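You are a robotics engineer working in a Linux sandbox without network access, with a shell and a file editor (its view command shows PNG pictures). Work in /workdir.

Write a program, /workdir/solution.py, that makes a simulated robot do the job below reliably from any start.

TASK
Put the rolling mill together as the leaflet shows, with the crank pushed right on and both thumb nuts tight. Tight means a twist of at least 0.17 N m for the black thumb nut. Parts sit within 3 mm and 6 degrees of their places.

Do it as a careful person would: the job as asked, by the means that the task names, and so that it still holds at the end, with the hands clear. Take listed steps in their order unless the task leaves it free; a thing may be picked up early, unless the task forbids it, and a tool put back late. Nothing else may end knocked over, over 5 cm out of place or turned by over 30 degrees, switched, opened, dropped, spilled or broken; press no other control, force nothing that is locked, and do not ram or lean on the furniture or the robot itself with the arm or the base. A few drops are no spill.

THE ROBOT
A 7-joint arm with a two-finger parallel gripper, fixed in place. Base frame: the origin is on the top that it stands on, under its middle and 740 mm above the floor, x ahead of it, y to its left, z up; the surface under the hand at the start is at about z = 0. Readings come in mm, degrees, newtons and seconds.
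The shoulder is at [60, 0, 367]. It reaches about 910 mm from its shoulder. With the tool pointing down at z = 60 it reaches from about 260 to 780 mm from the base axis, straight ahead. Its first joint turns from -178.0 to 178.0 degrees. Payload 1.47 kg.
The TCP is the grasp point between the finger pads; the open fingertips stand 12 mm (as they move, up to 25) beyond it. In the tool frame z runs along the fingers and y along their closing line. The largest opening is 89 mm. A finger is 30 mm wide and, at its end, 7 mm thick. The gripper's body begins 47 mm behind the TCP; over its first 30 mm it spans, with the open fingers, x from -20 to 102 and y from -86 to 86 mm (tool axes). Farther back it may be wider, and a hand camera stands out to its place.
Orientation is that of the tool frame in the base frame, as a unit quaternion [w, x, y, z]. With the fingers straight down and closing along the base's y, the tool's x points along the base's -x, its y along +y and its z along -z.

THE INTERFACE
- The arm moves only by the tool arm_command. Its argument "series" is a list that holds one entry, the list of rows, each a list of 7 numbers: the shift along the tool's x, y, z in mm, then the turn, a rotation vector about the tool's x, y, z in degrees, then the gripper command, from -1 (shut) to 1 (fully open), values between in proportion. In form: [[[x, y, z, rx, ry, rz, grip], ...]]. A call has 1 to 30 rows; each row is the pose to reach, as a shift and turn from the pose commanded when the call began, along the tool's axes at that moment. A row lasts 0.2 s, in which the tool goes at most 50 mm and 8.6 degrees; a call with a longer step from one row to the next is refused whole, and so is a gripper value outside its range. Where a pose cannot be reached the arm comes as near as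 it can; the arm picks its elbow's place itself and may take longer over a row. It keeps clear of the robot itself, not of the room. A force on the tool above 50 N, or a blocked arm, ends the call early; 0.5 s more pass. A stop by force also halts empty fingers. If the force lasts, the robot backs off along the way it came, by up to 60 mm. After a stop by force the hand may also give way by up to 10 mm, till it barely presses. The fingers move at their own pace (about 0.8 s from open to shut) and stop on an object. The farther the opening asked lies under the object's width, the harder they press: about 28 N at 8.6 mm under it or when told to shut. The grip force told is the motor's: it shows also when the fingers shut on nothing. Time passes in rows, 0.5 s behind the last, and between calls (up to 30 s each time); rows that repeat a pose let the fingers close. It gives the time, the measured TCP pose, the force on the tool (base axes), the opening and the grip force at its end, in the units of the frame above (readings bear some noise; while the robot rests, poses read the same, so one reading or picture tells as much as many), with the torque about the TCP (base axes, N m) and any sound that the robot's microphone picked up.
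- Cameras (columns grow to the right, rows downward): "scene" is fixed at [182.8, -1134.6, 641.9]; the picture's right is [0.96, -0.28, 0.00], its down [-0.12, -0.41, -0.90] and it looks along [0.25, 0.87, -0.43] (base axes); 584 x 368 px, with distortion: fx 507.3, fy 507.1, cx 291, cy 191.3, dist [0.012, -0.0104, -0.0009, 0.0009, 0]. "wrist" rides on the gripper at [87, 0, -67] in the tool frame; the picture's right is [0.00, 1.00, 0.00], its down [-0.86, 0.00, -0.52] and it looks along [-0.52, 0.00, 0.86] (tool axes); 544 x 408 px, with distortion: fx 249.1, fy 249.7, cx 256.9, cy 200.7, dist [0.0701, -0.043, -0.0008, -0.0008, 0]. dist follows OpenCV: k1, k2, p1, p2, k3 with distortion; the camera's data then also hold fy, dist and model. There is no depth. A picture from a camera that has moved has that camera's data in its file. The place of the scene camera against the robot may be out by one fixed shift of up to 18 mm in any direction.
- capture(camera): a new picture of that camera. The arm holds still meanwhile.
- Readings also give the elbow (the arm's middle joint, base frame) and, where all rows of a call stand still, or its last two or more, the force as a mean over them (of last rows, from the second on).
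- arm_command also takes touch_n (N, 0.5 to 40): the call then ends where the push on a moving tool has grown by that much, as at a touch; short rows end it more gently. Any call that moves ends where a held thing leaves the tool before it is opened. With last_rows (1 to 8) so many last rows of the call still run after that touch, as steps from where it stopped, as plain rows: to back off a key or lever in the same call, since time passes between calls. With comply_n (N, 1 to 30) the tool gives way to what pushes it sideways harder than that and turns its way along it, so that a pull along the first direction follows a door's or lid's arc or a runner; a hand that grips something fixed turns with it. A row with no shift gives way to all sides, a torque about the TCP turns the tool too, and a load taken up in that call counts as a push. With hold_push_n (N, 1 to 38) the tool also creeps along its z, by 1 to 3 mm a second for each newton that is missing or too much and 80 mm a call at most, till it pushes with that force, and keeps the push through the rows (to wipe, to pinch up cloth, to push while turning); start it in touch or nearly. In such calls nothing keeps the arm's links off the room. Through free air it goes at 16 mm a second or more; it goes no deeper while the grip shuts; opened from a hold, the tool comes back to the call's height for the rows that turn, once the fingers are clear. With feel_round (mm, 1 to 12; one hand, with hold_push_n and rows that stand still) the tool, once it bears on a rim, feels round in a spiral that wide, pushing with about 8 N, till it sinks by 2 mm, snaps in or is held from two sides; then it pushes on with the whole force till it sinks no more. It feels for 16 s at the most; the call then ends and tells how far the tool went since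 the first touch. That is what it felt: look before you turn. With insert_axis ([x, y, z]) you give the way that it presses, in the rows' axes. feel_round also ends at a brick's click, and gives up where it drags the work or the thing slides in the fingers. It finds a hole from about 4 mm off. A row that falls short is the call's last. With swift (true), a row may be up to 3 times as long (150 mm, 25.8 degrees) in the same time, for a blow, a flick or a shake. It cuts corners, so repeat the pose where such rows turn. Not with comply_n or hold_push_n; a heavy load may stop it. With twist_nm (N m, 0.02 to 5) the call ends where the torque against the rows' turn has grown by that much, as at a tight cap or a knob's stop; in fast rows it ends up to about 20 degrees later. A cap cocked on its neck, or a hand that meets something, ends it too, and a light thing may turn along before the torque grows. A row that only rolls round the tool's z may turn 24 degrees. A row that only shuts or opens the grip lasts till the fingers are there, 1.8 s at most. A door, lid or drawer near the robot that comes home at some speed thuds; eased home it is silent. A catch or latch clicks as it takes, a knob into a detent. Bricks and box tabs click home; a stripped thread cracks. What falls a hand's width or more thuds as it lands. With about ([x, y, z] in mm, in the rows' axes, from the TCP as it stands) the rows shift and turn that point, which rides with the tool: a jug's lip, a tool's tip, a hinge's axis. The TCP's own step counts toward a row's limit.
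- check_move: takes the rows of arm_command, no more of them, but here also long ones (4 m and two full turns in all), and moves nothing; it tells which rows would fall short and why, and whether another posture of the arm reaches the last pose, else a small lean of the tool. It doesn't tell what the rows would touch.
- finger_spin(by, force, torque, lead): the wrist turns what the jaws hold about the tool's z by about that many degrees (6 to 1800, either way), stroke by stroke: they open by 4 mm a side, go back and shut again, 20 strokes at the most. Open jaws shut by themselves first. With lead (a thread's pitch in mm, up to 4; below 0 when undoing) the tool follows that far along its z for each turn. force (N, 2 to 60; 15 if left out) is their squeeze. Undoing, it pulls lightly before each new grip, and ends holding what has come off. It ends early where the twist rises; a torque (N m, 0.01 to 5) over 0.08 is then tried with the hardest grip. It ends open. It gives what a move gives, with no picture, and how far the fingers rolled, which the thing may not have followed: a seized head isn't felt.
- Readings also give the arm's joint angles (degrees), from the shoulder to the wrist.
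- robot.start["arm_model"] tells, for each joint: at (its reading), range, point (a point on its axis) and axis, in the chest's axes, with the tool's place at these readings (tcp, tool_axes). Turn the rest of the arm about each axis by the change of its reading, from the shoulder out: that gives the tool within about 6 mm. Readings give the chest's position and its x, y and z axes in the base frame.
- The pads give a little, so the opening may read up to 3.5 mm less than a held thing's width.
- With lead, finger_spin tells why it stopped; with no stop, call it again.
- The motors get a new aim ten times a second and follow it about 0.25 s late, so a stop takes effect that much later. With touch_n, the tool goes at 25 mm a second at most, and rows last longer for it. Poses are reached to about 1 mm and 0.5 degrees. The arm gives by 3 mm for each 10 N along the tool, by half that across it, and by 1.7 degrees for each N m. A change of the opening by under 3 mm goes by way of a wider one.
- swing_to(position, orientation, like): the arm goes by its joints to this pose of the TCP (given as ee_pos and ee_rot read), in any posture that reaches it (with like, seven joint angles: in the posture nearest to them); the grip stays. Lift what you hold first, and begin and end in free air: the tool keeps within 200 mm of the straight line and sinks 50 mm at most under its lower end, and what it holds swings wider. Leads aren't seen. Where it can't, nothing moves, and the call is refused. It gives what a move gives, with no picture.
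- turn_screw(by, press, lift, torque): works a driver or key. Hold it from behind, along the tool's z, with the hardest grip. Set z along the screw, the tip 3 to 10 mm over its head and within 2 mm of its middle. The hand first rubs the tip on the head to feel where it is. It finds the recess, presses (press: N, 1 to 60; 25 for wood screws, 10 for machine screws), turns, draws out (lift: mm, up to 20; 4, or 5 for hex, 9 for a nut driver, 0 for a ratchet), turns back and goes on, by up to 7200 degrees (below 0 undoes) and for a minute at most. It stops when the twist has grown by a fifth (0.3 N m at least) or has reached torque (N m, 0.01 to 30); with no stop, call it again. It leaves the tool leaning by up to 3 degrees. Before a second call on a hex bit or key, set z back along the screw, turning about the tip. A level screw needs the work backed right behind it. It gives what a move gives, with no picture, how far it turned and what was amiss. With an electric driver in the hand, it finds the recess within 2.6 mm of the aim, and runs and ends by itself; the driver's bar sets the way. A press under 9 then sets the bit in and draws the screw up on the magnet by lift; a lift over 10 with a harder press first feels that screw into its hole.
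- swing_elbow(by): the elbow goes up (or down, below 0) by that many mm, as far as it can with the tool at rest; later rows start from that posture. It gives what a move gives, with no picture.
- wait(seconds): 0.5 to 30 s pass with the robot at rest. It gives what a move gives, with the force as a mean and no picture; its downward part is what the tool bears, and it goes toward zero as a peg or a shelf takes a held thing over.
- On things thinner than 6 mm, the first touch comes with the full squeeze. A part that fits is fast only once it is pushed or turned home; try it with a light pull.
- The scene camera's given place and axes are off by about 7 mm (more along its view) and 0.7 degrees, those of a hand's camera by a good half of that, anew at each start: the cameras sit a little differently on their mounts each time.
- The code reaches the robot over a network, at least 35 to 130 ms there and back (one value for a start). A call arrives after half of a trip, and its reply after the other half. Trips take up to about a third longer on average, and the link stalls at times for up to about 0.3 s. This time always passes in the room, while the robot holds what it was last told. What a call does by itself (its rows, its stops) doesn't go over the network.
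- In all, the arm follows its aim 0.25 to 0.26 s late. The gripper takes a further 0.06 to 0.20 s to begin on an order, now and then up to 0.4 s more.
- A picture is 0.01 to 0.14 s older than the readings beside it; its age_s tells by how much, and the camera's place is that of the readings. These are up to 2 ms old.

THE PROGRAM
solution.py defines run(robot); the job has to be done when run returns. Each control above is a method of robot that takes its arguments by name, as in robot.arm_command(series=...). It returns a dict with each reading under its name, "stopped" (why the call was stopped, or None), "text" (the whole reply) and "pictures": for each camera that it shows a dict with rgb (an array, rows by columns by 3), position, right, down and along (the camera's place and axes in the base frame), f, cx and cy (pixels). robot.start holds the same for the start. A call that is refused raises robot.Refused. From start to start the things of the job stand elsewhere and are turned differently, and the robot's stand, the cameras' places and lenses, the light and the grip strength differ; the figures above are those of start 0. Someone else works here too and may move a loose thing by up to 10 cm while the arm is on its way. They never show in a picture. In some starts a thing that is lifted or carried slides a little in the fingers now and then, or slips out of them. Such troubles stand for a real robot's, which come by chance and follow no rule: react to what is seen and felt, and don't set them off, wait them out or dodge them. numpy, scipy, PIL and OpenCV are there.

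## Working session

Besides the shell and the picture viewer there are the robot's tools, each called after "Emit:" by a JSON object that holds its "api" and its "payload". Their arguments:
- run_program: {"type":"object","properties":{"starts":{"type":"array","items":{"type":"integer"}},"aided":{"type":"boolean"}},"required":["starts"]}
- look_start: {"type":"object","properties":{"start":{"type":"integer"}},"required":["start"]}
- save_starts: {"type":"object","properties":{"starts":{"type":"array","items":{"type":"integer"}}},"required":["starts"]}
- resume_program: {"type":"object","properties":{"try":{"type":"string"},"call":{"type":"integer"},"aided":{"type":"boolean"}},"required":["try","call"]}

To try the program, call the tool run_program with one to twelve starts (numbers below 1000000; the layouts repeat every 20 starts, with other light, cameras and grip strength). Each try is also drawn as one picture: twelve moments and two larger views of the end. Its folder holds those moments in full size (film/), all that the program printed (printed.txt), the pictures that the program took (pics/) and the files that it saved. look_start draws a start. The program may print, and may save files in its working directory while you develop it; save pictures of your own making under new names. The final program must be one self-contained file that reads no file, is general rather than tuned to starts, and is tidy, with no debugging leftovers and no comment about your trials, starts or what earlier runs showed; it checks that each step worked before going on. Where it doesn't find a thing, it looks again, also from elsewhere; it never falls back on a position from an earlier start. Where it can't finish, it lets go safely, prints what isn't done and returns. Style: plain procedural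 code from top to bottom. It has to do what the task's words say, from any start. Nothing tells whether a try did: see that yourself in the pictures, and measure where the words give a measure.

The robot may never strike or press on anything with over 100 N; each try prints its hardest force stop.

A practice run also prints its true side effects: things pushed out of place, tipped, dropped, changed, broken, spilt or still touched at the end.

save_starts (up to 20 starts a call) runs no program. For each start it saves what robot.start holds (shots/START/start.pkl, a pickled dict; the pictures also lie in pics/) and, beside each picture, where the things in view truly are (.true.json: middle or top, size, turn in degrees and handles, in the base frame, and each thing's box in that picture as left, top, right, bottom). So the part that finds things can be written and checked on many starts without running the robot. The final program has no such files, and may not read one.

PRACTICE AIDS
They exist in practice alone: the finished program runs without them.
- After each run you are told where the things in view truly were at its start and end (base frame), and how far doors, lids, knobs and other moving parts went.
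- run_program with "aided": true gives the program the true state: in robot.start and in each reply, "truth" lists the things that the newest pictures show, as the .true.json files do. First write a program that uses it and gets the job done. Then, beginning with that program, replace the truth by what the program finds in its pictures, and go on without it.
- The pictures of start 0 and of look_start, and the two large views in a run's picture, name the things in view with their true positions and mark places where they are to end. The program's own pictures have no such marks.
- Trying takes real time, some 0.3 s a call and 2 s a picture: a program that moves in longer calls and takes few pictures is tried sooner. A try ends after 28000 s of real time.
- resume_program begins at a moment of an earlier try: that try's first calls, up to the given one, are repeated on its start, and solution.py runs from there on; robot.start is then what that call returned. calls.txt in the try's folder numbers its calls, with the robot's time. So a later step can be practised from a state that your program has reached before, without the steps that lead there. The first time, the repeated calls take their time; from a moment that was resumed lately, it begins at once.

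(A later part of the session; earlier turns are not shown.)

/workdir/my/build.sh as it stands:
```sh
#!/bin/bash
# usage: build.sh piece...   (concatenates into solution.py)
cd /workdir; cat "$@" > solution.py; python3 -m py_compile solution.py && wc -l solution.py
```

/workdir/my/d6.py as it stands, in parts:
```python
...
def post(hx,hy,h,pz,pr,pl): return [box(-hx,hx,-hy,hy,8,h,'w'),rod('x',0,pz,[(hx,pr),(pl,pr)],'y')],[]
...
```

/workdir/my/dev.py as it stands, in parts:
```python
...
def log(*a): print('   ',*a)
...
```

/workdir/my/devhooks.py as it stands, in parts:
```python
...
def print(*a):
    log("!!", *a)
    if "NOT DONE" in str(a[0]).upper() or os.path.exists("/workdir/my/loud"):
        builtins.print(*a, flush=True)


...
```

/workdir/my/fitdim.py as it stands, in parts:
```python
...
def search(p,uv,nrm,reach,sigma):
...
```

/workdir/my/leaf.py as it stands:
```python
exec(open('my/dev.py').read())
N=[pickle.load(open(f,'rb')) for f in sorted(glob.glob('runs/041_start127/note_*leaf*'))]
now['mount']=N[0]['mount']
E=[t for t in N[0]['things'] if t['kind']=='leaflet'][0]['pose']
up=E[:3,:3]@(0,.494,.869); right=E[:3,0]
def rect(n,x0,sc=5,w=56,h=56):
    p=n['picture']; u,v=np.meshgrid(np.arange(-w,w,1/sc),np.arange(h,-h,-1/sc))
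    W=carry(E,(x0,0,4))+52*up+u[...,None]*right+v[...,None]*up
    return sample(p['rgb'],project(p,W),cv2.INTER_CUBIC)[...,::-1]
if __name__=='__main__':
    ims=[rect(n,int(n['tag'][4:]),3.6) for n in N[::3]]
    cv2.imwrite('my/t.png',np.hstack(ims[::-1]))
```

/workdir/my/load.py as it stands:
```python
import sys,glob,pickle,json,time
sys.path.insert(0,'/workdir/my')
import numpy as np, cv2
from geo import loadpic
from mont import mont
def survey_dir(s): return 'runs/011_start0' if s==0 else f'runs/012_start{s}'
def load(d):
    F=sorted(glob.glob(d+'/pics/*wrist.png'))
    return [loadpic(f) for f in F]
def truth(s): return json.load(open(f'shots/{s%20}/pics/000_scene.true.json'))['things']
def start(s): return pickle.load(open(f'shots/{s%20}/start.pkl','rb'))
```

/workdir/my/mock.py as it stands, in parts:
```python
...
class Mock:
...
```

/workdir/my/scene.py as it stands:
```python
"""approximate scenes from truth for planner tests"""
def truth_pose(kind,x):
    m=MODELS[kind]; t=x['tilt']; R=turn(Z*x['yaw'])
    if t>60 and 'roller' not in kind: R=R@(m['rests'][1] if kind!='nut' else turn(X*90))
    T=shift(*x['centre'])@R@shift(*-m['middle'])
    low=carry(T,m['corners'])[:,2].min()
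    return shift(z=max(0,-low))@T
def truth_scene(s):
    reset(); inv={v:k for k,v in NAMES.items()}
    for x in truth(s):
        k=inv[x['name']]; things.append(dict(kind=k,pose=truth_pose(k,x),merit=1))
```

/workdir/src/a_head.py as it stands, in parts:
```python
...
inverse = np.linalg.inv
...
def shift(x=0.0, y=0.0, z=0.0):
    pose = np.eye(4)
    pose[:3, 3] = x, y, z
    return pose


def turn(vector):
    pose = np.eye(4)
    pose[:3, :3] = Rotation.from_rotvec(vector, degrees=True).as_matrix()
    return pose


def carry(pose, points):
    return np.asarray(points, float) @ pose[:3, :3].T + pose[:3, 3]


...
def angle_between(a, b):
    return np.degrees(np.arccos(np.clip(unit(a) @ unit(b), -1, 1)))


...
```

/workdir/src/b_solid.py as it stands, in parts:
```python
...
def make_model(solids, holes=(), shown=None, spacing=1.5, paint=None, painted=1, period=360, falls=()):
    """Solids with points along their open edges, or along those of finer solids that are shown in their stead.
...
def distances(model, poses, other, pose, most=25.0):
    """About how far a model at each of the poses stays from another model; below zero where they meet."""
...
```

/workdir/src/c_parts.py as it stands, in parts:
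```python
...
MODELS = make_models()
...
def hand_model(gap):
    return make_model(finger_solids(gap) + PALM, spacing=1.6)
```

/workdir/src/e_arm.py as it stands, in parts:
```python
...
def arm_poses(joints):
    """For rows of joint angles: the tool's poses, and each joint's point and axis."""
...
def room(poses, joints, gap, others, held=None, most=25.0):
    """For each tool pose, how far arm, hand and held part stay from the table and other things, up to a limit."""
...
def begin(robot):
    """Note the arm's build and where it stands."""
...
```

View /workdir/my/t.png

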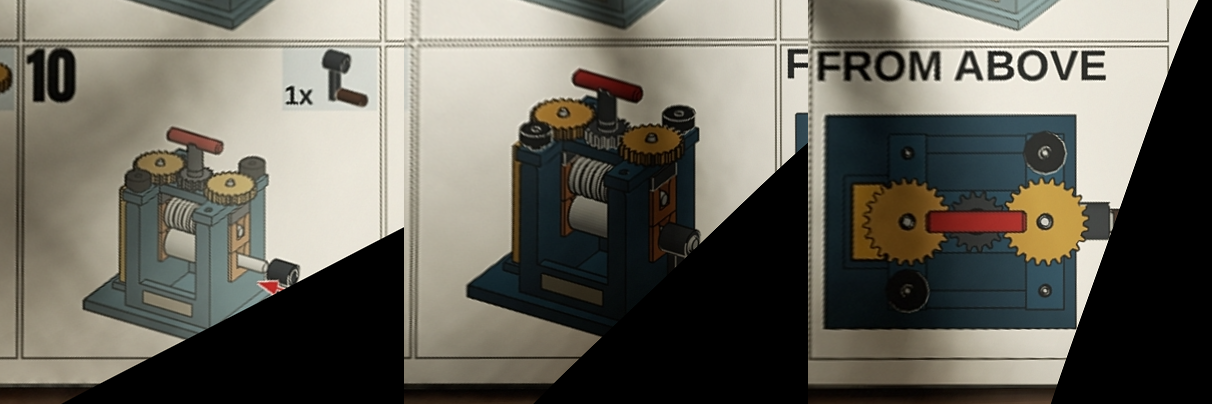

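```bash
cd /workdir && cat > my/leaf2.py <<'E'
__name__='x'
exec(open('my/leaf.py').read())
ims=[]
for n in N[:3]:
    im=rect(n,156,10)
    g=((im/255.)**.7*255).astype(np.uint8)
    ims.append(g[500:740,200:1120])
out=np.vstack(ims)
for x in range(0,920,50): cv2.line(out,(x,0),(x,8),(0,0,255),1); cv2.putText(out,str(x),(x+1,18),0,.35,(0,255,255),1)
cv2.imwrite('my/t.png',out)
E
python3 my/leaf2.py
```

```text
(no output)
```

View /workdir/my/t.png

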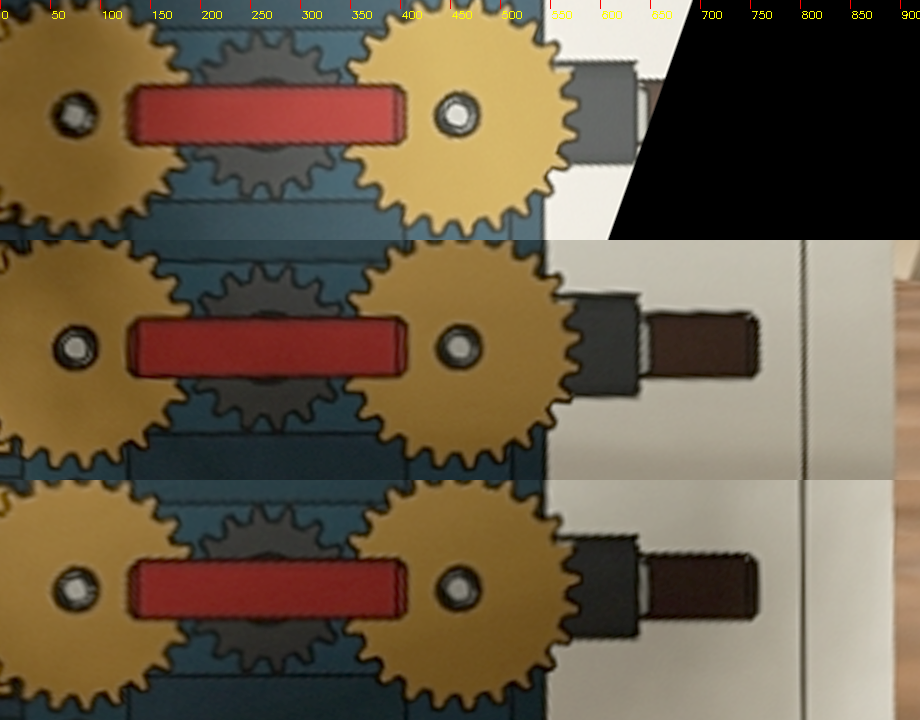

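```bash
cd /workdir && cmp solution.py my/final_038.py && echo same; rm -rf runs/036_*/pics runs/037_*/pics; my/build.sh $(cat my/pieces) my/devhooks.py
```

```text
same
2123 solution.py
```

Emit:
{"api": "run_program", "payload": {"starts": [141,142,144,146,148,149,151,152]}}

```text
start 141: the program ran to its end; ended at 960 s after 430 calls; force stops 0; side effects: none; picture: runs/042_start141/film.png
truly, at the start (base frame, mm): rolling mill frame middle [414.0, 136.0, 74.0], turned -42.0 degrees; bronze bearing block middle [498.0, 1.0, 16.0], turned 22.0 degrees; bronze bearing block middle [335.0, -276.0, 19.0], turned 134.0 degrees; bronze bearing block middle [533.0, 164.0, 16.0], turned -22.0 degrees; bronze bearing block middle [472.0, 267.0, 16.0], turned 40.0 degrees; long shaft roller middle [254.0, 5.0, 28.0], turned 45.0 degrees; steel pressure block middle [652.0, 46.0, 6.0], turned 56.0 degrees; grooved roller middle [290.0, -51.0, 28.0], turned 45.0 degrees; steel pressure block middle [610.0, 138.0, 6.0], turned -179.0 degrees; yellow gear guard middle [369.0, -156.0, 62.0], turned -42.0 degrees; mill top plate middle [583.0, 289.0, 28.0], turned 119.0 degrees; brass adjusting gear middle [666.0, 226.0, 21.0], turned 44.0 degrees; brass adjusting gear middle [727.0, 286.0, 21.0], turned 44.0 degrees; red adjusting handle middle [782.0, 144.0, 26.0], turned -161.0 degrees; rolling mill crank middle [704.0, 475.0, 37.0], turned 168.0 degrees; black thumb nut middle [740.0, 203.0, 16.0], turned 73.0 degrees
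truly, at the end (base frame, mm): rolling mill frame middle [414.0, 136.0, 74.0], turned -42.0 degrees; bronze bearing block middle [395.0, 152.0, 97.0], turned 138.0 degrees; bronze bearing block middle [454.0, 99.0, 97.0], turned 138.0 degrees; bronze bearing block middle [455.0, 100.0, 66.0], turned -42.0 degrees; bronze bearing block middle [396.0, 152.0, 66.0], turned 138.0 degrees; long shaft roller middle [431.0, 120.0, 66.0], turned -42.0 degrees; steel pressure block middle [455.0, 100.0, 118.0], turned 138.0 degrees; grooved roller middle [421.0, 129.0, 97.0], turned -42.0 degrees; steel pressure block middle [395.0, 152.0, 118.0], turned 138.0 degrees; yellow gear guard middle [379.0, 168.0, 66.0], turned -42.0 degrees; mill top plate middle [425.0, 126.0, 138.0], turned -42.0 degrees; brass adjusting gear middle [395.0, 153.0, 141.0], turned 112.0 degrees; brass adjusting gear middle [455.0, 99.0, 141.0], turned -71.0 degrees; red adjusting handle middle [426.0, 127.0, 162.0], turned 139.0 degrees; rolling mill crank middle [481.0, 74.0, 47.0], turned -42.0 degrees; black thumb nut middle [369.0, 123.0, 143.0], turned -175.0 degrees

start 142: the program ran to its end; ended at 921 s after 406 calls; force stops 0; side effects: none; picture: runs/042_start142/film.png
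truly, at the start (base frame, mm): rolling mill frame middle [525.0, 56.0, 74.0], turned 48.0 degrees; bronze bearing block middle [586.0, -72.0, 16.0], turned -81.0 degrees; bronze bearing block middle [312.0, -230.0, 24.0], turned -97.0 degrees; bronze bearing block middle [398.0, -286.0, 24.0], turned -84.0 degrees; bronze bearing block middle [680.0, 73.0, 16.0], turned 156.0 degrees; long shaft roller middle [325.0, -66.0, 28.0], turned 45.0 degrees; steel pressure block middle [675.0, -7.0, 6.0], turned -172.0 degrees; grooved roller middle [361.0, -122.0, 28.0], turned 45.0 degrees; steel pressure block middle [220.0, -275.0, 6.0], turned 14.0 degrees; yellow gear guard middle [447.0, 125.0, 54.0], turned 129.0 degrees; mill top plate middle [639.0, 204.0, 28.0], turned -45.0 degrees; brass adjusting gear middle [729.0, 153.0, 21.0], turned 45.0 degrees; brass adjusting gear middle [790.0, 212.0, 21.0], turned 45.0 degrees; red adjusting handle middle [658.0, 365.0, 26.0], turned 129.0 degrees; rolling mill crank middle [844.0, 239.0, 37.0], turned 118.0 degrees; black thumb nut middle [764.0, 71.0, 16.0], turned -162.0 degrees
truly, at the end (base frame, mm): rolling mill frame middle [525.0, 56.0, 74.0], turned 48.0 degrees; long shaft roller middle [540.0, 73.0, 66.0], turned 47.0 degrees; steel pressure block middle [508.0, 36.0, 118.0], turned -132.0 degrees; grooved roller middle [529.0, 62.0, 97.0], turned 48.0 degrees; yellow gear guard middle [493.0, 20.0, 66.0], turned 48.0 degrees; mill top plate middle [536.0, 67.0, 138.0], turned 48.0 degrees; brass adjusting gear middle [510.0, 38.0, 141.0], turned 33.0 degrees; brass adjusting gear middle [562.0, 96.0, 141.0], turned -56.0 degrees; red adjusting handle middle [537.0, 67.0, 162.0], turned -131.0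 degrees; rolling mill crank middle [587.0, 123.0, 47.0], turned 48.0 degrees; black thumb nut middle [538.0, 10.0, 143.0], turned 151.0 degrees; black thumb nut middle [532.0, 123.0, 143.0], turned 150.0 degrees; rolling mill leaflet middle [356.0, 247.0, 133.0], turned 44.0 degrees; roller board middle [389.0, -141.0, 15.0], turned 45.0 degrees

start 144: the program ran to its end; ended at 855 s after 363 calls; force stops 0; side effects: none; picture: runs/042_start144/film.png
truly, at the start (base frame, mm): rolling mill frame middle [586.0, 13.0, 74.0], turned -27.0 degrees; bronze bearing block middle [381.0, 70.0, 16.0], turned 77.0 degrees; bronze bearing block middle [234.0, -250.0, 24.0], turned -174.0 degrees; bronze bearing block middle [284.0, -181.0, 24.0], turned -9.0 degrees; bronze bearing block middle [431.0, 115.0, 16.0], turned 99.0 degrees; long shaft roller middle [242.0, -61.0, 28.0], turned 43.0 degrees; steel pressure block middle [551.0, -121.0, 6.0], turned 146.0 degrees; grooved roller middle [276.0, -118.0, 28.0], turned 43.0 degrees; steel pressure block middle [412.0, -202.0, 14.0], turned 93.0 degrees; yellow gear guard middle [361.0, -352.0, 54.0], turned 155.0 degrees; mill top plate middle [599.0, 239.0, 28.0], turned 45.0 degrees; brass adjusting gear middle [661.0, 145.0, 21.0], turned 45.0 degrees; brass adjusting gear middle [721.0, 205.0, 21.0], turned 45.0 degrees; red adjusting handle middle [483.0, 165.0, 12.0], turned 154.0 degrees; rolling mill crank middle [646.0, 357.0, 37.0], turned 108.0 degrees; black thumb nut middle [766.0, 74.0, 8.0], turned 119.0 degrees
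truly, at the end (base frame, mm): rolling mill frame middle [587.0, 13.0, 74.0], turned -27.0 degrees; bronze bearing block middle [635.0, -12.0, 97.0], turned 152.0 degrees; bronze bearing block middle [635.0, -11.0, 66.0], turned -27.0 degrees; bronze bearing block middle [564.0, 25.0, 66.0], turned 153.0 degrees; bronze bearing block middle [565.0, 25.0, 97.0], turned 153.0 degrees; long shaft roller middle [607.0, 3.0, 66.0], turned -27.0 degrees; steel pressure block middle [565.0, 25.0, 118.0], turned -27.0 degrees; grooved roller middle [596.0, 9.0, 97.0], turned -28.0 degrees; steel pressure block middle [636.0, -11.0, 118.0], turned 153.0 degrees; yellow gear guard middle [544.0, 36.0, 66.0], turned -27.0 degrees; mill top plate middle [601.0, 7.0, 138.0], turned -27.0 degrees; brass adjusting gear middle [637.0, -12.0, 141.0], turned -42.0 degrees; brass adjusting gear middle [565.0, 25.0, 141.0], turned -41.0 degrees; red adjusting handle middle [600.0, 7.0, 162.0], turned -27.0 degrees; rolling mill crank middle [667.0, -28.0, 47.0], turned -27.0 degrees; black thumb nut middle [546.0, -11.0, 143.0], turned 136.0 degrees

start 146: the program ran to its end; ended at 950 s after 407 calls; force stops 0; side effects: none; picture: runs/042_start146/film.png
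truly, at the start (base frame, mm): rolling mill frame middle [449.0, 122.0, 74.0], turned 50.0 degrees; bronze bearing block middle [484.0, -151.0, 16.0], turned -80.0 degrees; bronze bearing block middle [517.0, -36.0, 16.0], turned 116.0 degrees; bronze bearing block middle [612.0, 24.0, 16.0], turned -41.0 degrees; bronze bearing block middle [424.0, -206.0, 16.0], turned 22.0 degrees; long shaft roller middle [254.0, 5.0, 28.0], turned 45.0 degrees; steel pressure block middle [339.0, 69.0, 14.0], turned -59.0 degrees; grooved roller middle [290.0, -51.0, 28.0], turned 45.0 degrees; steel pressure block middle [488.0, 6.0, 6.0], turned 112.0 degrees; yellow gear guard middle [376.0, -262.0, 54.0], turned 150.0 degrees; mill top plate middle [630.0, 320.0, 28.0], turned 40.0 degrees; brass adjusting gear middle [683.0, 220.0, 21.0], turned 40.0 degrees; brass adjusting gear middle [748.0, 275.0, 21.0], turned 40.0 degrees; red adjusting handle middle [771.0, 126.0, 26.0], turned 151.0 degrees; rolling mill crank middle [721.0, 416.0, 37.0], turned -43.0 degrees; black thumb nut middle [574.0, 153.0, 8.0], turned 104.0 degrees
truly, at the end (base frame, mm): rolling mill frame middle [449.0, 122.0, 74.0], turned 50.0 degrees; bronze bearing block middle [434.0, 103.0, 66.0], turned -130.0 degrees; bronze bearing block middle [484.0, 163.0, 66.0], turned 50.0 degrees; bronze bearing block middle [433.0, 102.0, 97.0], turned -130.0 degrees; bronze bearing block middle [485.0, 163.0, 97.0], turned 50.0 degrees; long shaft roller middle [464.0, 139.0, 66.0], turned 50.0 degrees; steel pressure block middle [484.0, 164.0, 118.0], turned 50.0 degrees; grooved roller middle [455.0, 129.0, 97.0], turned 50.0 degrees; steel pressure block middle [433.0, 102.0, 118.0], turned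 -131.0 degrees; mill top plate middle [459.0, 134.0, 138.0], turned 50.0 degrees; brass adjusting gear middle [433.0, 104.0, 141.0], turned 5.0 degrees; brass adjusting gear middle [486.0, 164.0, 141.0], turned 5.0 degrees; red adjusting handle middle [459.0, 134.0, 162.0], turned -130.0 degrees; rolling mill crank middle [508.0, 192.0, 47.0], turned 50.0 degrees; black thumb nut middle [463.0, 77.0, 143.0], turned 130.0 degrees; black thumb nut middle [454.0, 190.0, 143.0], turned -179.0 degrees

start 148: the program ran to its end; ended at 944 s after 407 calls; force stops 1, the hardest at 50 N; side effects: none; picture: runs/042_start148/film.png
truly, at the start (base frame, mm): rolling mill frame middle [408.0, 129.0, 74.0], turned -154.0 degrees; bronze bearing block middle [318.0, -208.0, 24.0], turned 144.0 degrees; bronze bearing block middle [355.0, -174.0, 24.0], turned -47.0 degrees; bronze bearing block middle [415.0, -220.0, 16.0], turned -124.0 degrees; bronze bearing block middle [249.0, -180.0, 24.0], turned 46.0 degrees; long shaft roller middle [219.0, -30.0, 28.0], turned 45.0 degrees; steel pressure block middle [466.0, -144.0, 11.0], turned -104.0 degrees; grooved roller middle [255.0, -86.0, 28.0], turned 45.0 degrees; steel pressure block middle [250.0, -253.0, 14.0], turned -127.0 degrees; yellow gear guard middle [591.0, 87.0, 54.0], turned -139.0 degrees; mill top plate middle [523.0, -33.0, 12.0], turned -91.0 degrees; brass adjusting gear middle [622.0, 182.0, 21.0], turned 45.0 degrees; brass adjusting gear middle [681.0, 243.0, 21.0], turned 45.0 degrees; red adjusting handle middle [801.0, 260.0, 34.0], turned -117.0 degrees; rolling mill crank middle [746.0, 353.0, 37.0], turned -17.0 degrees; black thumb nut middle [736.0, 94.0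, 8.0], turned 169.0 degrees
truly, at the end (base frame, mm): rolling mill frame middle [408.0, 129.0, 74.0], turned -154.0 degrees; bronze bearing block middle [359.0, 105.0, 97.0], turned -154.0 degrees; bronze bearing block middle [431.0, 139.0, 97.0], turned -154.0 degrees; bronze bearing block middle [430.0, 139.0, 66.0], turned -154.0 degrees; bronze bearing block middle [359.0, 105.0, 66.0], turned -154.0 degrees; long shaft roller middle [387.0, 118.0, 66.0], turned -154.0 degrees; steel pressure block middle [358.0, 106.0, 118.0], turned 26.0 degrees; grooved roller middle [400.0, 125.0, 97.0], turned -154.0 degrees; steel pressure block middle [430.0, 139.0, 118.0], turned -155.0 degrees; yellow gear guard middle [450.0, 150.0, 66.0], turned -154.0 degrees; mill top plate middle [395.0, 123.0, 138.0], turned 26.0 degrees; brass adjusting gear middle [360.0, 105.0, 141.0], turned -4.0 degrees; brass adjusting gear middle [431.0, 140.0, 141.0], turned 41.0 degrees; red adjusting handle middle [395.0, 122.0, 162.0], turned 26.0 degrees; rolling mill crank middle [326.0, 89.0, 47.0], turned -154.0 degrees; black thumb nut middle [376.0, 69.0, 143.0], turned 153.0 degrees

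start 149: the program ran to its end; ended at 1117 s after 529 calls; force stops 0; side effects: none; picture: runs/042_start149/film.png
truly, at the start (base frame, mm): rolling mill frame middle [467.0, 97.0, 74.0], turned -94.0 degrees; bronze bearing block middle [428.0, -273.0, 16.0], turned 62.0 degrees; bronze bearing block middle [219.0, -249.0, 20.0], turned -67.0 degrees; bronze bearing block middle [564.0, -72.0, 16.0], turned -125.0 degrees; bronze bearing block middle [304.0, -322.0, 22.0], turned -102.0 degrees; long shaft roller middle [254.0, -66.0, 28.0], turned 45.0 degrees; steel pressure block middle [386.0, -148.0, 14.0], turned 45.0 degrees; grooved roller middle [290.0, -122.0, 28.0], turned 45.0 degrees; steel pressure block middle [366.0, -25.0, 14.0], turned 16.0 degrees; yellow gear guard middle [473.0, -132.0, 62.0], turned 118.0 degrees; mill top plate middle [684.0, 361.0, 20.0], turned 169.0 degrees; brass adjusting gear middle [661.0, 145.0, 21.0], turned 45.0 degrees; brass adjusting gear middle [721.0, 205.0, 21.0], turned 45.0 degrees; red adjusting handle middle [583.0, 5.0, 26.0], turned -161.0 degrees; rolling mill crank middle [758.0, 272.0, 37.0], turned -153.0 degrees; black thumb nut middle [837.0, 121.0, 8.0], turned -105.0 degrees
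truly, at the end (base frame, mm): rolling mill frame middle [467.0, 97.0, 74.0], turned -94.0 degrees; bronze bearing block middle [469.0, 122.0, 66.0], turned 85.0 degrees; bronze bearing block middle [468.0, 123.0, 97.0], turned -94.0 degrees; bronze bearing block middle [463.0, 43.0, 66.0], turned -94.0 degrees; bronze bearing block middle [463.0, 43.0, 97.0], turned -94.0 degrees; long shaft roller middle [465.0, 75.0, 66.0], turned -95.0 degrees; grooved roller middle [466.0, 90.0, 97.0], turned -94.0 degrees; steel pressure block middle [463.0, 43.0, 118.0], turned 86.0 degrees; yellow gear guard middle [470.0, 146.0, 66.0], turned -94.0 degrees; mill top plate middle [465.0, 83.0, 138.0], turned -94.0 degrees; brass adjusting gear middle [469.0, 123.0, 141.0], turned 56.0 degrees; brass adjusting gear middle [463.0, 42.0, 141.0], turned 56.0 degrees; red adjusting handle middle [465.0, 83.0, 162.0], turned -94.0 degrees; rolling mill crank middle [459.0, 7.0, 47.0], turned -94.0 degrees; black thumb nut middle [429.0, 125.0, 143.0], turned -61.0 degrees; black thumb nut middle [503.0, 40.0, 143.0], turned 21.0 degrees

start 151: the program ran to its end; ended at 1019 s after 472 calls; force stops 0; side effects: none; picture: runs/042_start151/film.png
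truly, at the start (base frame, mm): rolling mill frame middle [482.0, 2.0, 74.0], turned 47.0 degrees; bronze bearing block middle [405.0, -129.0, 24.0], turned 103.0 degrees; bronze bearing block middle [453.0, -301.0, 20.0], turned -175.0 degrees; bronze bearing block middle [306.0, -397.0, 19.0], turned 88.0 degrees; bronze bearing block middle [294.0, -17.0, 20.0], turned -144.0 degrees; long shaft roller middle [264.0, -124.0, 28.0], turned 43.0 degrees; steel pressure block middle [601.0, -154.0, 6.0], turned -76.0 degrees; grooved roller middle [299.0, -181.0, 28.0], turned 43.0 degrees; steel pressure block middle [298.0, -285.0, 14.0], turned -70.0 degrees; yellow gear guard middle [386.0, 42.0, 54.0], turned -63.0 degrees; mill top plate middle [552.0, 164.0, 28.0], turned 24.0 degrees; brass adjusting gear middle [661.0, 74.0, 21.0], turned 45.0 degrees; brass adjusting gear middle [721.0, 134.0, 21.0], turned 45.0 degrees; red adjusting handle middle [776.0, 233.0, 34.0], turned 71.0 degrees; rolling mill crank middle [722.0, 301.0, 37.0], turned 86.0 degrees; black thumb nut middle [642.0, -53.0, 8.0], turned -141.0 degrees
truly, at the end (base frame, mm): rolling mill frame middle [482.0, 2.0, 74.0], turned 47.0 degrees; long shaft roller middle [497.0, 20.0, 66.0], turned 47.0 degrees; steel pressure block middle [465.0, -16.0, 118.0], turned -134.0 degrees; yellow gear guard middle [449.0, -31.0, 66.0], turned 47.0 degrees; mill top plate middle [491.0, 13.0, 138.0], turned 47.0 degrees; brass adjusting gear middle [465.0, -16.0, 141.0], turned 17.0 degrees; brass adjusting gear middle [519.0, 42.0, 141.0], turned -28.0 degrees; red adjusting handle middle [491.0, 14.0, 162.0], turned 47.0 degrees; rolling mill crank middle [543.0, 69.0, 47.0], turned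 46.0 degrees; black thumb nut middle [494.0, -43.0, 143.0], turned 141.0 degrees; black thumb nut middle [490.0, 70.0, 143.0], turned -91.0 degrees; rolling mill leaflet middle [313.0, 204.0, 133.0], turned 40.0 degrees; gear board middle [693.0, 163.0, 40.0], turned 45.0 degrees

start 152: the program ran to its end; ended at 1200 s after 580 calls; force stops 0; side effects: none; picture: runs/042_start152/film.png
truly, at the start (base frame, mm): rolling mill frame middle [256.0, 412.0, 74.0], turned 84.0 degrees; bronze bearing block middle [440.0, 142.0, 24.0], turned -5.0 degrees; bronze bearing block middle [489.0, 213.0, 20.0], turned 103.0 degrees; bronze bearing block middle [434.0, 323.0, 16.0], turned 11.0 degrees; bronze bearing block middle [201.0, 296.0, 16.0], turned -52.0 degrees; long shaft roller middle [226.0, 133.0, 28.0], turned 90.0 degrees; steel pressure block middle [376.0, 108.0, 14.0], turned 159.0 degrees; grooved roller middle [291.0, 119.0, 28.0], turned 90.0 degrees; steel pressure block middle [507.0, 24.0, 6.0], turned -11.0 degrees; yellow gear guard middle [368.0, -78.0, 54.0], turned 171.0 degrees; mill top plate middle [416.0, 478.0, 16.0], turned 86.0 degrees; brass adjusting gear middle [360.0, 575.0, 21.0], turned 88.0 degrees; brass adjusting gear middle [363.0, 660.0, 21.0], turned 88.0 degrees; red adjusting handle middle [483.0, 629.0, 26.0], turned -28.0 degrees; rolling mill crank middle [272.0, 788.0, 37.0], turned 84.0 degrees; black thumb nut middle [300.0, 541.0, 16.0], turned 72.0 degrees
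truly, at the end (base frame, mm): rolling mill frame middle [256.0, 412.0, 74.0], turned 84.0 degrees; bronze bearing block middle [254.0, 388.0, 66.0], turned -96.0 degrees; bronze bearing block middle [254.0, 387.0, 97.0], turned 84.0 degrees; bronze bearing block middle [263.0, 466.0, 66.0], turned -96.0 degrees; bronze bearing block middle [262.0, 466.0, 97.0], turned 84.0 degrees; long shaft roller middle [259.0, 435.0, 66.0], turned 84.0 degrees; steel pressure block middle [254.0, 388.0, 118.0], turned 84.0 degrees; grooved roller middle [258.0, 421.0, 97.0], turned 84.0 degrees; steel pressure block middle [262.0, 466.0, 118.0], turned -96.0 degrees; yellow gear guard middle [251.0, 364.0, 66.0], turned 84.0 degrees; mill top plate middle [258.0, 427.0, 138.0], turned 84.0 degrees; brass adjusting gear middle [253.0, 387.0, 141.0], turned 69.0 degrees; brass adjusting gear middle [263.0, 467.0, 141.0], turned 54.0 degrees; red adjusting handle middle [259.0, 427.0, 162.0], turned -96.0 degrees; rolling mill crank middle [265.0, 503.0, 47.0], turned 84.0 degrees; black thumb nut middle [222.0, 471.0, 143.0], turned 97.0 degrees
```

```bash
cd /workdir; grep -E "^!!|SHORT|REFUSED|TURNED|leads" runs/042_*/log.txt | cut -c6-170; grep -n "force" runs/042_start148/trace.txt | grep -i -E "stopped|above" | grep -v "touch" | cut -c1-600 | head -3
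```

```text
042_start141/log.txt:!! pressure block: it slipped in the fingers or out of them
042_start141/log.txt:!! gear: it slipped in the fingers or out of them
042_start149/log.txt:!! pressure block: it slipped in the fingers or out of them
042_start149/log.txt:  leads plate [(0.69, [686.0, 363.0, 19.0], 1), (0.35, [448.0, 41.0, 149.0], 172)]
042_start149/log.txt:!! handle: it slipped in the fingers or out of them
042_start149/log.txt:!! handle: it slipped in the fingers or out of them
042_start151/log.txt:  TURNED 0.69 9
042_start151/log.txt:!! bearing: it has turned in the fingers
042_start151/log.txt:!! nut: the grasp missed
042_start152/log.txt:!! bearing: the grasp missed
042_start152/log.txt:!! grooved roller: it doesn't sit in the fingers as it did
042_start152/log.txt:!! guard: it slipped in the fingers or out of them
042_start152/log.txt:!! guard: it won't go in
042_start152/log.txt:  TURNED 0.44 24
042_start152/log.txt:!! guard: it has turned in the fingers
042_start152/log.txt:  TURNED 0.72 9
042_start152/log.txt:!! guard: it has turned in the fingers
266:266 finger_spin {'by': 1800, 'force': 15, 'torque': 0.26, 'lead': 1.0} rows=0 | clock: 575.9 | ee_pos: [375.9, 69.1, 169.1] | ee_rot: [-0.001, -0.679, 0.734, 0.005] | ft_force: [0.1, 0.7, 0.0] | mean force: [-0.11, 0.32, -0.25] | ft_torque: [-0.03, -0.04, -0.03] | finger_gap: 35.1 | gripper_force: 0.1 | joint angles: [-25.4, -12.7, 40.0, 157.4, 15.6, 33.7, 95.2] | elbow: [53.0, 43.1, 661.2] | chest position: [-0.0, -0.0, 366.9] | chest axes: [[1.0, 0.0, 0.0], [0.0, 1.0, 0.0], [0.0, 0.0, 1.0]] | stops so far: 1, the hardest at 50 N | fingers rolled: 1019.0 | strokes: 8 | stopped: the twist 
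296:296 finger_spin {'by': 1800, 'force': 15, 'torque': 0.26, 'lead': 1.0} rows=0 | clock: 755.4 | ee_pos: [412.4, 175.5, 168.8] | ee_rot: [-0.003, 0.862, -0.507, 0.007] | ft_force: [-0.3, 0.8, -0.6] | mean force: [-0.1, 0.02, 0.11] | ft_torque: [-0.03, 0.0, 0.0] | finger_gap: 35.4 | gripper_force: 0.2 | joint angles: [15.2, 1.9, 11.4, 144.8, -1.6, 32.6, 88.9] | elbow: [116.8, 21.8, 660.6] | chest position: [-0.0, -0.0, 366.9] | chest axes: [[1.0, 0.0, 0.0], [0.0, 1.0, 0.0], [0.0, 0.0, 1.0]] | stops so far: 1, the hardest at 50 N | fingers rolled: 1045.0 | strokes: 8 | stopped: the twist at th
```

```bash
cd /workdir && n=$(grep -n "stops so far" runs/042_start148/trace.txt | head -1 | cut -d: -f1); echo $n; sed -n "$((n-3)),$((n+2))p" runs/042_start148/trace.txt | sed 's/| chest position.*1.0\]\]//; s/joints allow[^|]*|//' | cut -c1-620; head -30 runs/042_start148/log.txt | cut -c1-160
```

```text
78
ERR [-1.71, 0.53, -0.87] [0.19, -0.11, -0.13] 75 arm_command {} rows=2 | clock: 140.3 | ee_pos: [355.4, 108.2, 201.6] | ee_rot: [0.074, 0.53, 0.844, -0.045] | ft_force: [0.4, 0.2, -1.4] | ft_torque: [0.01, -0.05, -0.02] | finger_gap: 24.1 | gripper_force: 28.3 | joint angles: [23.9, -17.8, 1.2, 158.3, -14.9, 40.3, -79.2] | elbow: [24.7, -13.4, 658.8] | joints allow a turn about the tool's z of: [300.0, -100.0] 
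76 capture {'camera': 'wrist'} rows=0 | taken
ERR [-1.67, -0.04, -0.31] [0.23, -0.13, -0.23] 77 arm_command {} rows=2 | clock: 141.8 | ee_pos: [355.7, 107.4, 170.3] | ee_rot: [0.074, 0.53, 0.844, -0.045] | ft_force: [-0.7, -0.1, -1.1] | ft_torque: [-0.03, 0.04, 0.03] | finger_gap: 24.1 | gripper_force: 28.4 | joint angles: [22.7, -12.0, 1.5, 159.8, -17.7, 33.2, -76.7] | elbow: [51.2, -2.8, 664.9] | joints allow a turn about the tool's z of: [300.0, -100.0] 
78 arm_command {'touch_n': 8} rows=15 | clock: 146.4 | ee_pos: [357.8, 107.4, 92.9] | ee_rot: [0.071, 0.53, 0.844, -0.045] | ft_force: [-1.0, 0.1, 0.0] | ft_torque: [0.0, 0.0, 0.01] | finger_gap: 24.1 | gripper_force: 27.5 | joint angles: [19.5, 6.3, 0.2, 158.6, -34.5, 17.0, -62.7] | elbow: [136.0, 27.2, 651.1] |  stops so far: 1, the hardest at 50 N | stopped in row 9: the force on the tool passed its limit at 50 N (the readings are from after the stop); the commanded pose is now the measured one
79 arm_command {'hold_push_n': 12, 'feel_round': 3, 'insert_axis': [0.17326415476037924, 7.504080464669169e-17, 0.9848753894148741]} rows=2 | clock: 152.9 | ee_pos: [358.2, 106.4, 89.8] | ee_rot: [0.069, 0.53, 0.844, -0.042] | ft_force: [-1.5, 0.5, 1.9] | mean force: [-1.05, -2.01, 6.48] | ft_torque: [-0.01, 0.0, -0.03] | finger_gap: 24.1 | gripper_force: 27.8 | joint angles: [19.1, 7.1, 0.1, 158.5, -35.3, 16.1, -62.4] | elbow: [142.9, 27.4, 652.1] |  the tool went since the first touch: [0.2, -0.5, -0.1]  | stops so far: 1, the hardest at 50 N | stopped in row 2: it sank and bears again, or is held from two side
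80 capture {'camera': 'wrist'} rows=0 | taken
frame [393.2 122.2] -154.3 merit 0.68 easel 0.71 mount [-1.9  0.1 -1.2] [ 0.1  -0.05 -0.45] white [1.03 1.   0.96]
found ease 0.71 roll 0.65 gear 0.62 nut 0.80 plat 0.79 pres 0.73 nut 0.72 bear 0.70 bear 0.69 bear 0.68 bear 0.66 guar 0.61 long 0.60 gear 0.59 gear 0.55 pres 0
 bearing aside=False cost 0.6 lean 1 call 38 t=52
  confirm flat=True merit 0.70 moved 0.9 [0.9 1.4] tilt 0
  grasp off [-0.6 -1.2  0.3] gap 24.0 of 24 force [-0.11  0.05 -0.03]
  closed 0.53 [-0.9 -0.2  0. ] 0.0
  grip 0.56 drop 0  
  frame merit 0.70 moved [-0.  0.] 0.1
   firm [-0.  0.] 0.0
  insert off [-0.  -0.  -0.1] True force [-1.1 -1.2  3. ] gap 24.0
  after merit 0.38 True
  look 3 bearing [429. 140.  66.] [('', 0.66, [429.0, 139.0, 65.0], 0)]
  sits [ 0.5  0.8 -0.6] 0.9
  sits [ 0. -0. -0.] 0.0
 bearing aside=False cost 2.3 lean 12 call 63 t=117
  confirm flat=True merit 0.65 moved 0.7 [0.7 2.3] tilt 0
  grasp off [-0.7 -0.4 -0.4] gap 24.1 of 24 force [ 0.29 -0.22  0.4 ]
  closed 0.54 [-0.4 -0.3 -0. ] 0.0
  grip 0.63 drop 0  
  frame merit 0.65 moved [ 0.2 -0.2] 0.2
   firm [ 0.1 -0.2] 0.1
  insert off [-0.7  0.5  2.8] True force [ 0.2 -0.3  1.1] gap 24.1
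  feel: stopped in row 2: it sank and bears again, or is held from two sides; the commanded pose is now the measured one [-0.7  1.6 -0.3] [1.1 1.6 7.6] 0
  after merit 0.54 True
  sits [-0.7  0.   0.2] 0.8
  sits [ 0. -0.  0.] 0.0
 long roller aside=False cost 4.7 lean 24 call 83 t=156
  confirm flat=True merit 0.58 moved 0.5 [0.5 0.3] tilt 6
  grasp off [-1.3 -0.4 -0.3] gap 29.6 of 30 force [0.31 0.07 0.28]
  closed 0.50 [-0.7 -0.1  0. ] 0.1
```

```bash
cd /workdir && python3 - <<'E'
import glob,re,numpy as np
R=[]
for f in sorted(glob.glob('runs/0[234]*/trace.txt')):
    if int(f[5:8])<26: continue
    prev=None; stops=0
    for l in open(f):
        m=re.search(r'joint angles: (\[[^\]]*\])',l)
        if not m: continue
        q=np.array(eval(m.group(1)))
        s=re.search(r'stops so far: (\d+), the hardest at (\d+)',l)
        hit=bool(s) and int(s.group(1))>stops
        if hit: stops=int(s.group(1)); print(f[5:-10],l[:40].split('|')[0][-36:],'q',q.round(),'prev',prev.round(),s.group(2))
        if "touch_n': 8" in l and prev is not None: R.append((q[5],np.abs(q-prev)[[4,6]].max(),hit))
        prev=q
R=np.array(R)
for a,b in((-99,0),(0,15),(15,25),(25,35),(35,60),(60,200)):
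    k=(R[:,0]>=a)&(R[:,0]<b); print(a,b,k.sum(),R[k,2].sum(),R[k,1].max() if k.any() else 0)
E
python3 -c "
import pickle;print(pickle.load(open('/workdir/shots/0/start.pkl','rb'))['arm_model']['range'])"
```

```text
028_start54 324 arm_command {} rows=3  q [ 53.   8.   9. 158. -95.  26. 150.] prev [ 54.   4.  10. 160. -89.  26. 146.] 50
028_start54 337 arm_command {} rows=3  q [ 54.   9.   8. 158. -98.  26. 152.] prev [ 55.   4.   9. 160. -89.  26. 145.] 50
028_start54 350 arm_command {} rows=3  q [ 54.   8.   8. 158. -95.  27. 151.] prev [ 55.   4.   8. 160. -88.  26. 145.] 50
029_start50 rm_command {'hold_push_n': 12, 'feel q [ 15.  10.   1. 153. -36.  15. -76.] prev [ 16.  10.   1. 153. -37.  16. -76.] 50
042_start148  arm_command {'touch_n': 8} rows=15  q [ 20.   6.   0. 159. -34.  17. -63.] prev [ 23. -12.   2. 160. -18.  33. -77.] 50
-99 0 5 0.0 14.600000000000023
0 15 28 0.0 20.5
15 25 182 1.0 18.7
25 35 369 0.0 8.899999999999999
35 60 245 0.0 5.199999999999996
60 200 33 0.0 3.3999999999999986
[[-175.0, 175.0], [-116.0, 118.0], [-175.0, 175.0], [-3.0, 181.0], [-175.0, 175.0], [-95.0, 178.0], [-175.0, 175.0]]
```

```bash
cd /workdir && export OMP_NUM_THREADS=1 OPENBLAS_NUM_THREADS=1 && grep -B3 -A3 "feel:.*force on the tool" runs/029_start50/log.txt | cut -c1-200; grep -B12 "feel:.*force on the tool" runs/029_start50/log.txt | grep aside; cat > my/q2.py <<'E'
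exec(open('my/dev.py').read())
begin(Mock(8))
n=pickle.load(open(glob.glob('runs/042_start148/note_0080*')[0],'rb'))
T=n['tool']; F=[t for t in n['things'] if t['kind']=='frame'][0]
print((inverse(F['pose'])@T).round(2))
for t in n['things']:
    r=room(T[None],np.array([[19.1,7.1,.1,158.5,-35.3,16.1,-62.4]]),24,[t],None,60)[0]
    if r<59: print(t['kind'],r.round(1))
for i,s in enumerate(hand_model(24)['solids']):
    m=make_model([s]); print(i,distances(m,T[None],MODELS['frame'],F['pose'],60).round(1))
_,p,a=arm_poses(np.array([[19.1,7.1,.1,158.5,-35.3,16.1,-62.4]])); print(p.round())
cv2.imwrite('my/t.png',n['picture']['rgb'][...,::-1])
E
python3 my/q2.py; ls runs/042_start148/film
```

```text
  frame merit 0.67 moved [ 0.8 -1.8] -0.0
   firm [ 0.4 -0.8] 0.1
  insert off [-0.7  0.4  4.1] True force [-0.4  0.7  2.5] gap 23.9
  feel: stopped in row 2: the force on the tool passed its limit at 50 N (the readings are from after the stop); the commanded pose is now the measured one [0.2 1.2 2.3] [0.7 2.2 8.4] 0
  feel: None [ 0.4  2.2 -0.6] [-0.6 -0.2  8.3] 0
  after merit 0.82 True
  sits [-0.8  0.2  1.4] 0.4
 bearing aside=False cost 4.6 lean 9 call 62 t=121
[[-0.   -1.   -0.   39.09]
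 [-0.99  0.    0.16 -1.05]
 [-0.16  0.   -0.99 89.78]
 [ 0.    0.    0.    1.  ]]
frame 3.2
easel 40.6
roller tray 56.4
bearing 27.7
0 [4]
1 [4]
2 [3]
3 [3]
4 [6]
5 [15]
6 [16]
7 [40]
[[[ 60.   0. 367.]
  [ 60.   0. 367.]
  [ 94.  12. 658.]
  [143.  29. 651.]
  [295.  82. 339.]
  [295.  82. 339.]
  [347. 128. 238.]]]
00_0s.png
01_27s.png
02_84s.png
03_113s.png
04_153s.png
05_197s.png
06_244s.png
07_307s.png
08_384s.png
09_576s.png
10_796s.png
11_944s.png
```

```bash
cd /workdir && export OMP_NUM_THREADS=1 OPENBLAS_NUM_THREADS=1 && cat > my/q3.py <<'E'
exec(open('my/dev.py').read())
import re
rows=[]
for d in sorted(glob.glob('runs/0[234]*')):
    if int(d[5:8])<28 or not glob.glob(d+'/log.txt'): continue
    H=sorted(glob.glob(d+'/note_*hover.pkl'))[:2]
    L=open(d+'/log.txt').read()
    offs=re.findall(r'insert off \[\s*(\S+)\s+(\S+)\s+([^\s\]]+)',L)[:2]
    if len(H)<2 or '!!' in L[:L.find('long roller aside')]: continue
    for h,o in zip(H,offs):
        n=pickle.load(open(h,'rb')); F=[t for t in n['things'] if t['kind']=='frame'][0]['pose']
        P=inverse(F)@n['tool']@n['held']['grip']; seat=shift(40*np.sign(P[0,3]),0,50)@turn(Z*180*(P[0,0]<0))
        T=seat@inverse(n['held']['grip'])
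        ds=[distances(make_model([s]),T[None],MODELS['frame'],np.eye(4),30)[0] for s in hand_model(24)['solids'][:6]]
        rows.append((float(o[2]),angle_between(T[:3,2],-Z),T[2,3],T[1,3],min(ds[1],ds[3]),ds[4],ds[5],d[5:]))
rows.sort(key=lambda r:r[2])
for r in rows:
    if r[0]>0.9 or r[1]>8 and r[2]<92: print(np.round(r[:7],1),r[7])
R=np.array([r[:7] for r in rows]); print(len(R),np.percentile(R,[0,10,50,90,100],axis=0).round(1))
E
python3 my/q3.py
```

```text
[22.8  0.  86.3  1.3  3.   7.  16. ] 029_start50
[ 5.1 10.  88.4 -3.3  3.   4.  18. ] 033_start114
[ 4.7 10.  89.1  3.4  3.   5.  18. ] 037_start84
[ 4.7 10.  89.4 -6.   3.   2.  20. ] 037_start99
[ 0.  10.1 89.4 -2.3  4.   5.   5. ] 029_start72
[ 4.3 10.1 89.4 -2.9  3.   5.  17. ] 037_start88
[-0.  10.1 89.6  3.7  3.   5.   5. ] 028_start52
[ 4.5 10.  89.6 -4.   3.   4.  18. ] 030_start68
[ 3.4 10.  89.8  2.3  4.   6.  16. ] 042_start144
[ 4.1 10.  89.9 -3.3  3.   5.  17. ] 029_start50
[-0.6 10.1 90.1  3.1  3.   6.   6. ] 037_start112
[ 2.8 10.  90.2 -2.7  3.   5.  17. ] 042_start148
[ 3.7 10.1 90.4  3.5  3.   6.  18. ] 030_start64
[ 3.2 10.  90.6 -3.7  3.   4.  18. ] 028_start48
[27.9 10.  91.1  2.9  3.   2.  17. ] 042_start141
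86 [[-0.6  0.  84.  -6.   3.   2.   5. ]
 [-0.3  0.  85.3 -1.4  3.   5.  14. ]
 [ 0.   0.  86.2 -0.1  3.   6.  15. ]
 [ 3.6 10.  89.6  1.8  4.   7.  17. ]
 [27.9 10.1 91.2  7.   4.  10.  21. ]]
```

```bash
cd /workdir && export OMP_NUM_THREADS=1 OPENBLAS_NUM_THREADS=1 && cat > my/q3.py <<'E'
exec(open('my/dev.py').read())
import re
for d in sorted(glob.glob('runs/0[234]*')):
    if int(d[5:8])<28 or not glob.glob(d+'/log.txt'): continue
    H=sorted(glob.glob(d+'/note_*hover.pkl'))[:2]
    L=open(d+'/log.txt').read()
    offs=re.findall(r'insert off \[([^\]]*)\] \w+ force \[([^\]]*)\].*\n((?:  feel.*\n)*)',L)[:2]
    if len(H)<2 or '!!' in L[:L.find('long roller aside')]: continue
    for h,o in zip(H,offs):
        n=pickle.load(open(h,'rb')); F=[t for t in n['things'] if t['kind']=='frame'][0]['pose']
        P=inverse(F)@n['tool']@n['held']['grip']; seat=shift(40*np.sign(P[0,3]),0,50)@turn(Z*180*(P[0,0]<0))
        T=seat@inverse(n['held']['grip'])
        if angle_between(T[:3,2],-Z)<5: continue
        off=np.array(o[0].split(),float); Tc=shift(*off)@T
        side=-np.sign(T[1,2]); a=np.sign(P[0,3])
        top=148.4 if side==a else 134.6
        pin=carry(inverse(Tc),(40*a,40*side,top)); post=carry(inverse(Tc),(40*a,15.6*side,126))
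        fe=[np.array(x.split(),float)[1:]*(side,1) for x in re.findall(r'\[([^\]]*)\] \[',o[2])]
        print(d[5:],'short',off[2],'y',off[1]*side,'pin',top,pin.round(1)[[0,2]],'post',post.round(1)[[0,2]],'F',np.array(o[1].split(),float)[1:]*(side,1),'feel',fe)
E
python3 my/q3.py
```

```text
028_start48 short 3.2 y 0.6 pin 134.6 [ 28.1 -46.4] post [  5.6 -33.7] F [0.2 1.6] feel [array([-2.5, -2. ])]
028_start52 short -0.0 y 0.2 pin 134.6 [-27.7 -50.6] post [ -5.2 -37.9] F [0.4 0.4] feel []
029_start50 short 4.1 y -0.4 pin 134.6 [ 29.5 -46.4] post [  7.  -33.8] F [-0.7  2.5] feel [array([-1.2,  2.3]), array([-2.2, -0.6])]
029_start72 short 0.0 y 0.2 pin 134.6 [-28.9 -51.1] post [ -6.4 -38.4] F [-0.2  2.6] feel []
030_start64 short 3.7 y -0.8 pin 134.6 [ 29.6 -46.4] post [  7.1 -33.7] F [-0.7  3.5] feel [array([-2. , -0.1])]
030_start68 short 4.5 y -0.7 pin 134.6 [ 29.1 -46.2] post [  6.6 -33.5] F [0.2 1.6] feel [array([-2.1,  0.2])]
033_start114 short 5.1 y -0.2 pin 134.6 [ 29.2 -46.9] post [  6.7 -34.2] F [ 0.1 -0.2] feel [array([-1. ,  0.2])]
037_start112 short -0.6 y 0.9 pin 134.6 [-27.6 -50.8] post [ -5.1 -38. ] F [0.6 1.4] feel []
037_start84 short 4.7 y -0.0 pin 134.6 [ 28.9 -46.5] post [  6.4 -33.8] F [-1.2  0.3] feel [array([-0.3, -0.1])]
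037_start88 short 4.3 y -0.5 pin 134.6 [ 29.9 -46.9] post [  7.3 -34.1] F [-1.4 -0.3] feel [array([-1. , -0.1])]
037_start99 short 4.7 y 0.5 pin 134.6 [ 26.  -45.7] post [  3.4 -33. ] F [-1.5  1.3] feel [array([-1.1,  1. ])]
042_start141 short 27.9 y 0.5 pin 148.4 [ 30.9 -35.3] post [10.8 -9. ] F [-1.8 -0.7] feel [array([-1.4, -0.3])]
042_start144 short 3.4 y 0.3 pin 134.6 [ 29.6 -47.3] post [  7.1 -34.6] F [ 0.3 -0.7] feel [array([-0.7,  0.4])]
042_start148 short 2.8 y -0.5 pin 134.6 [ 30.  -47.5] post [  7.5 -34.8] F [0.3 1.1] feel [array([-1.6, -0.3])]
```

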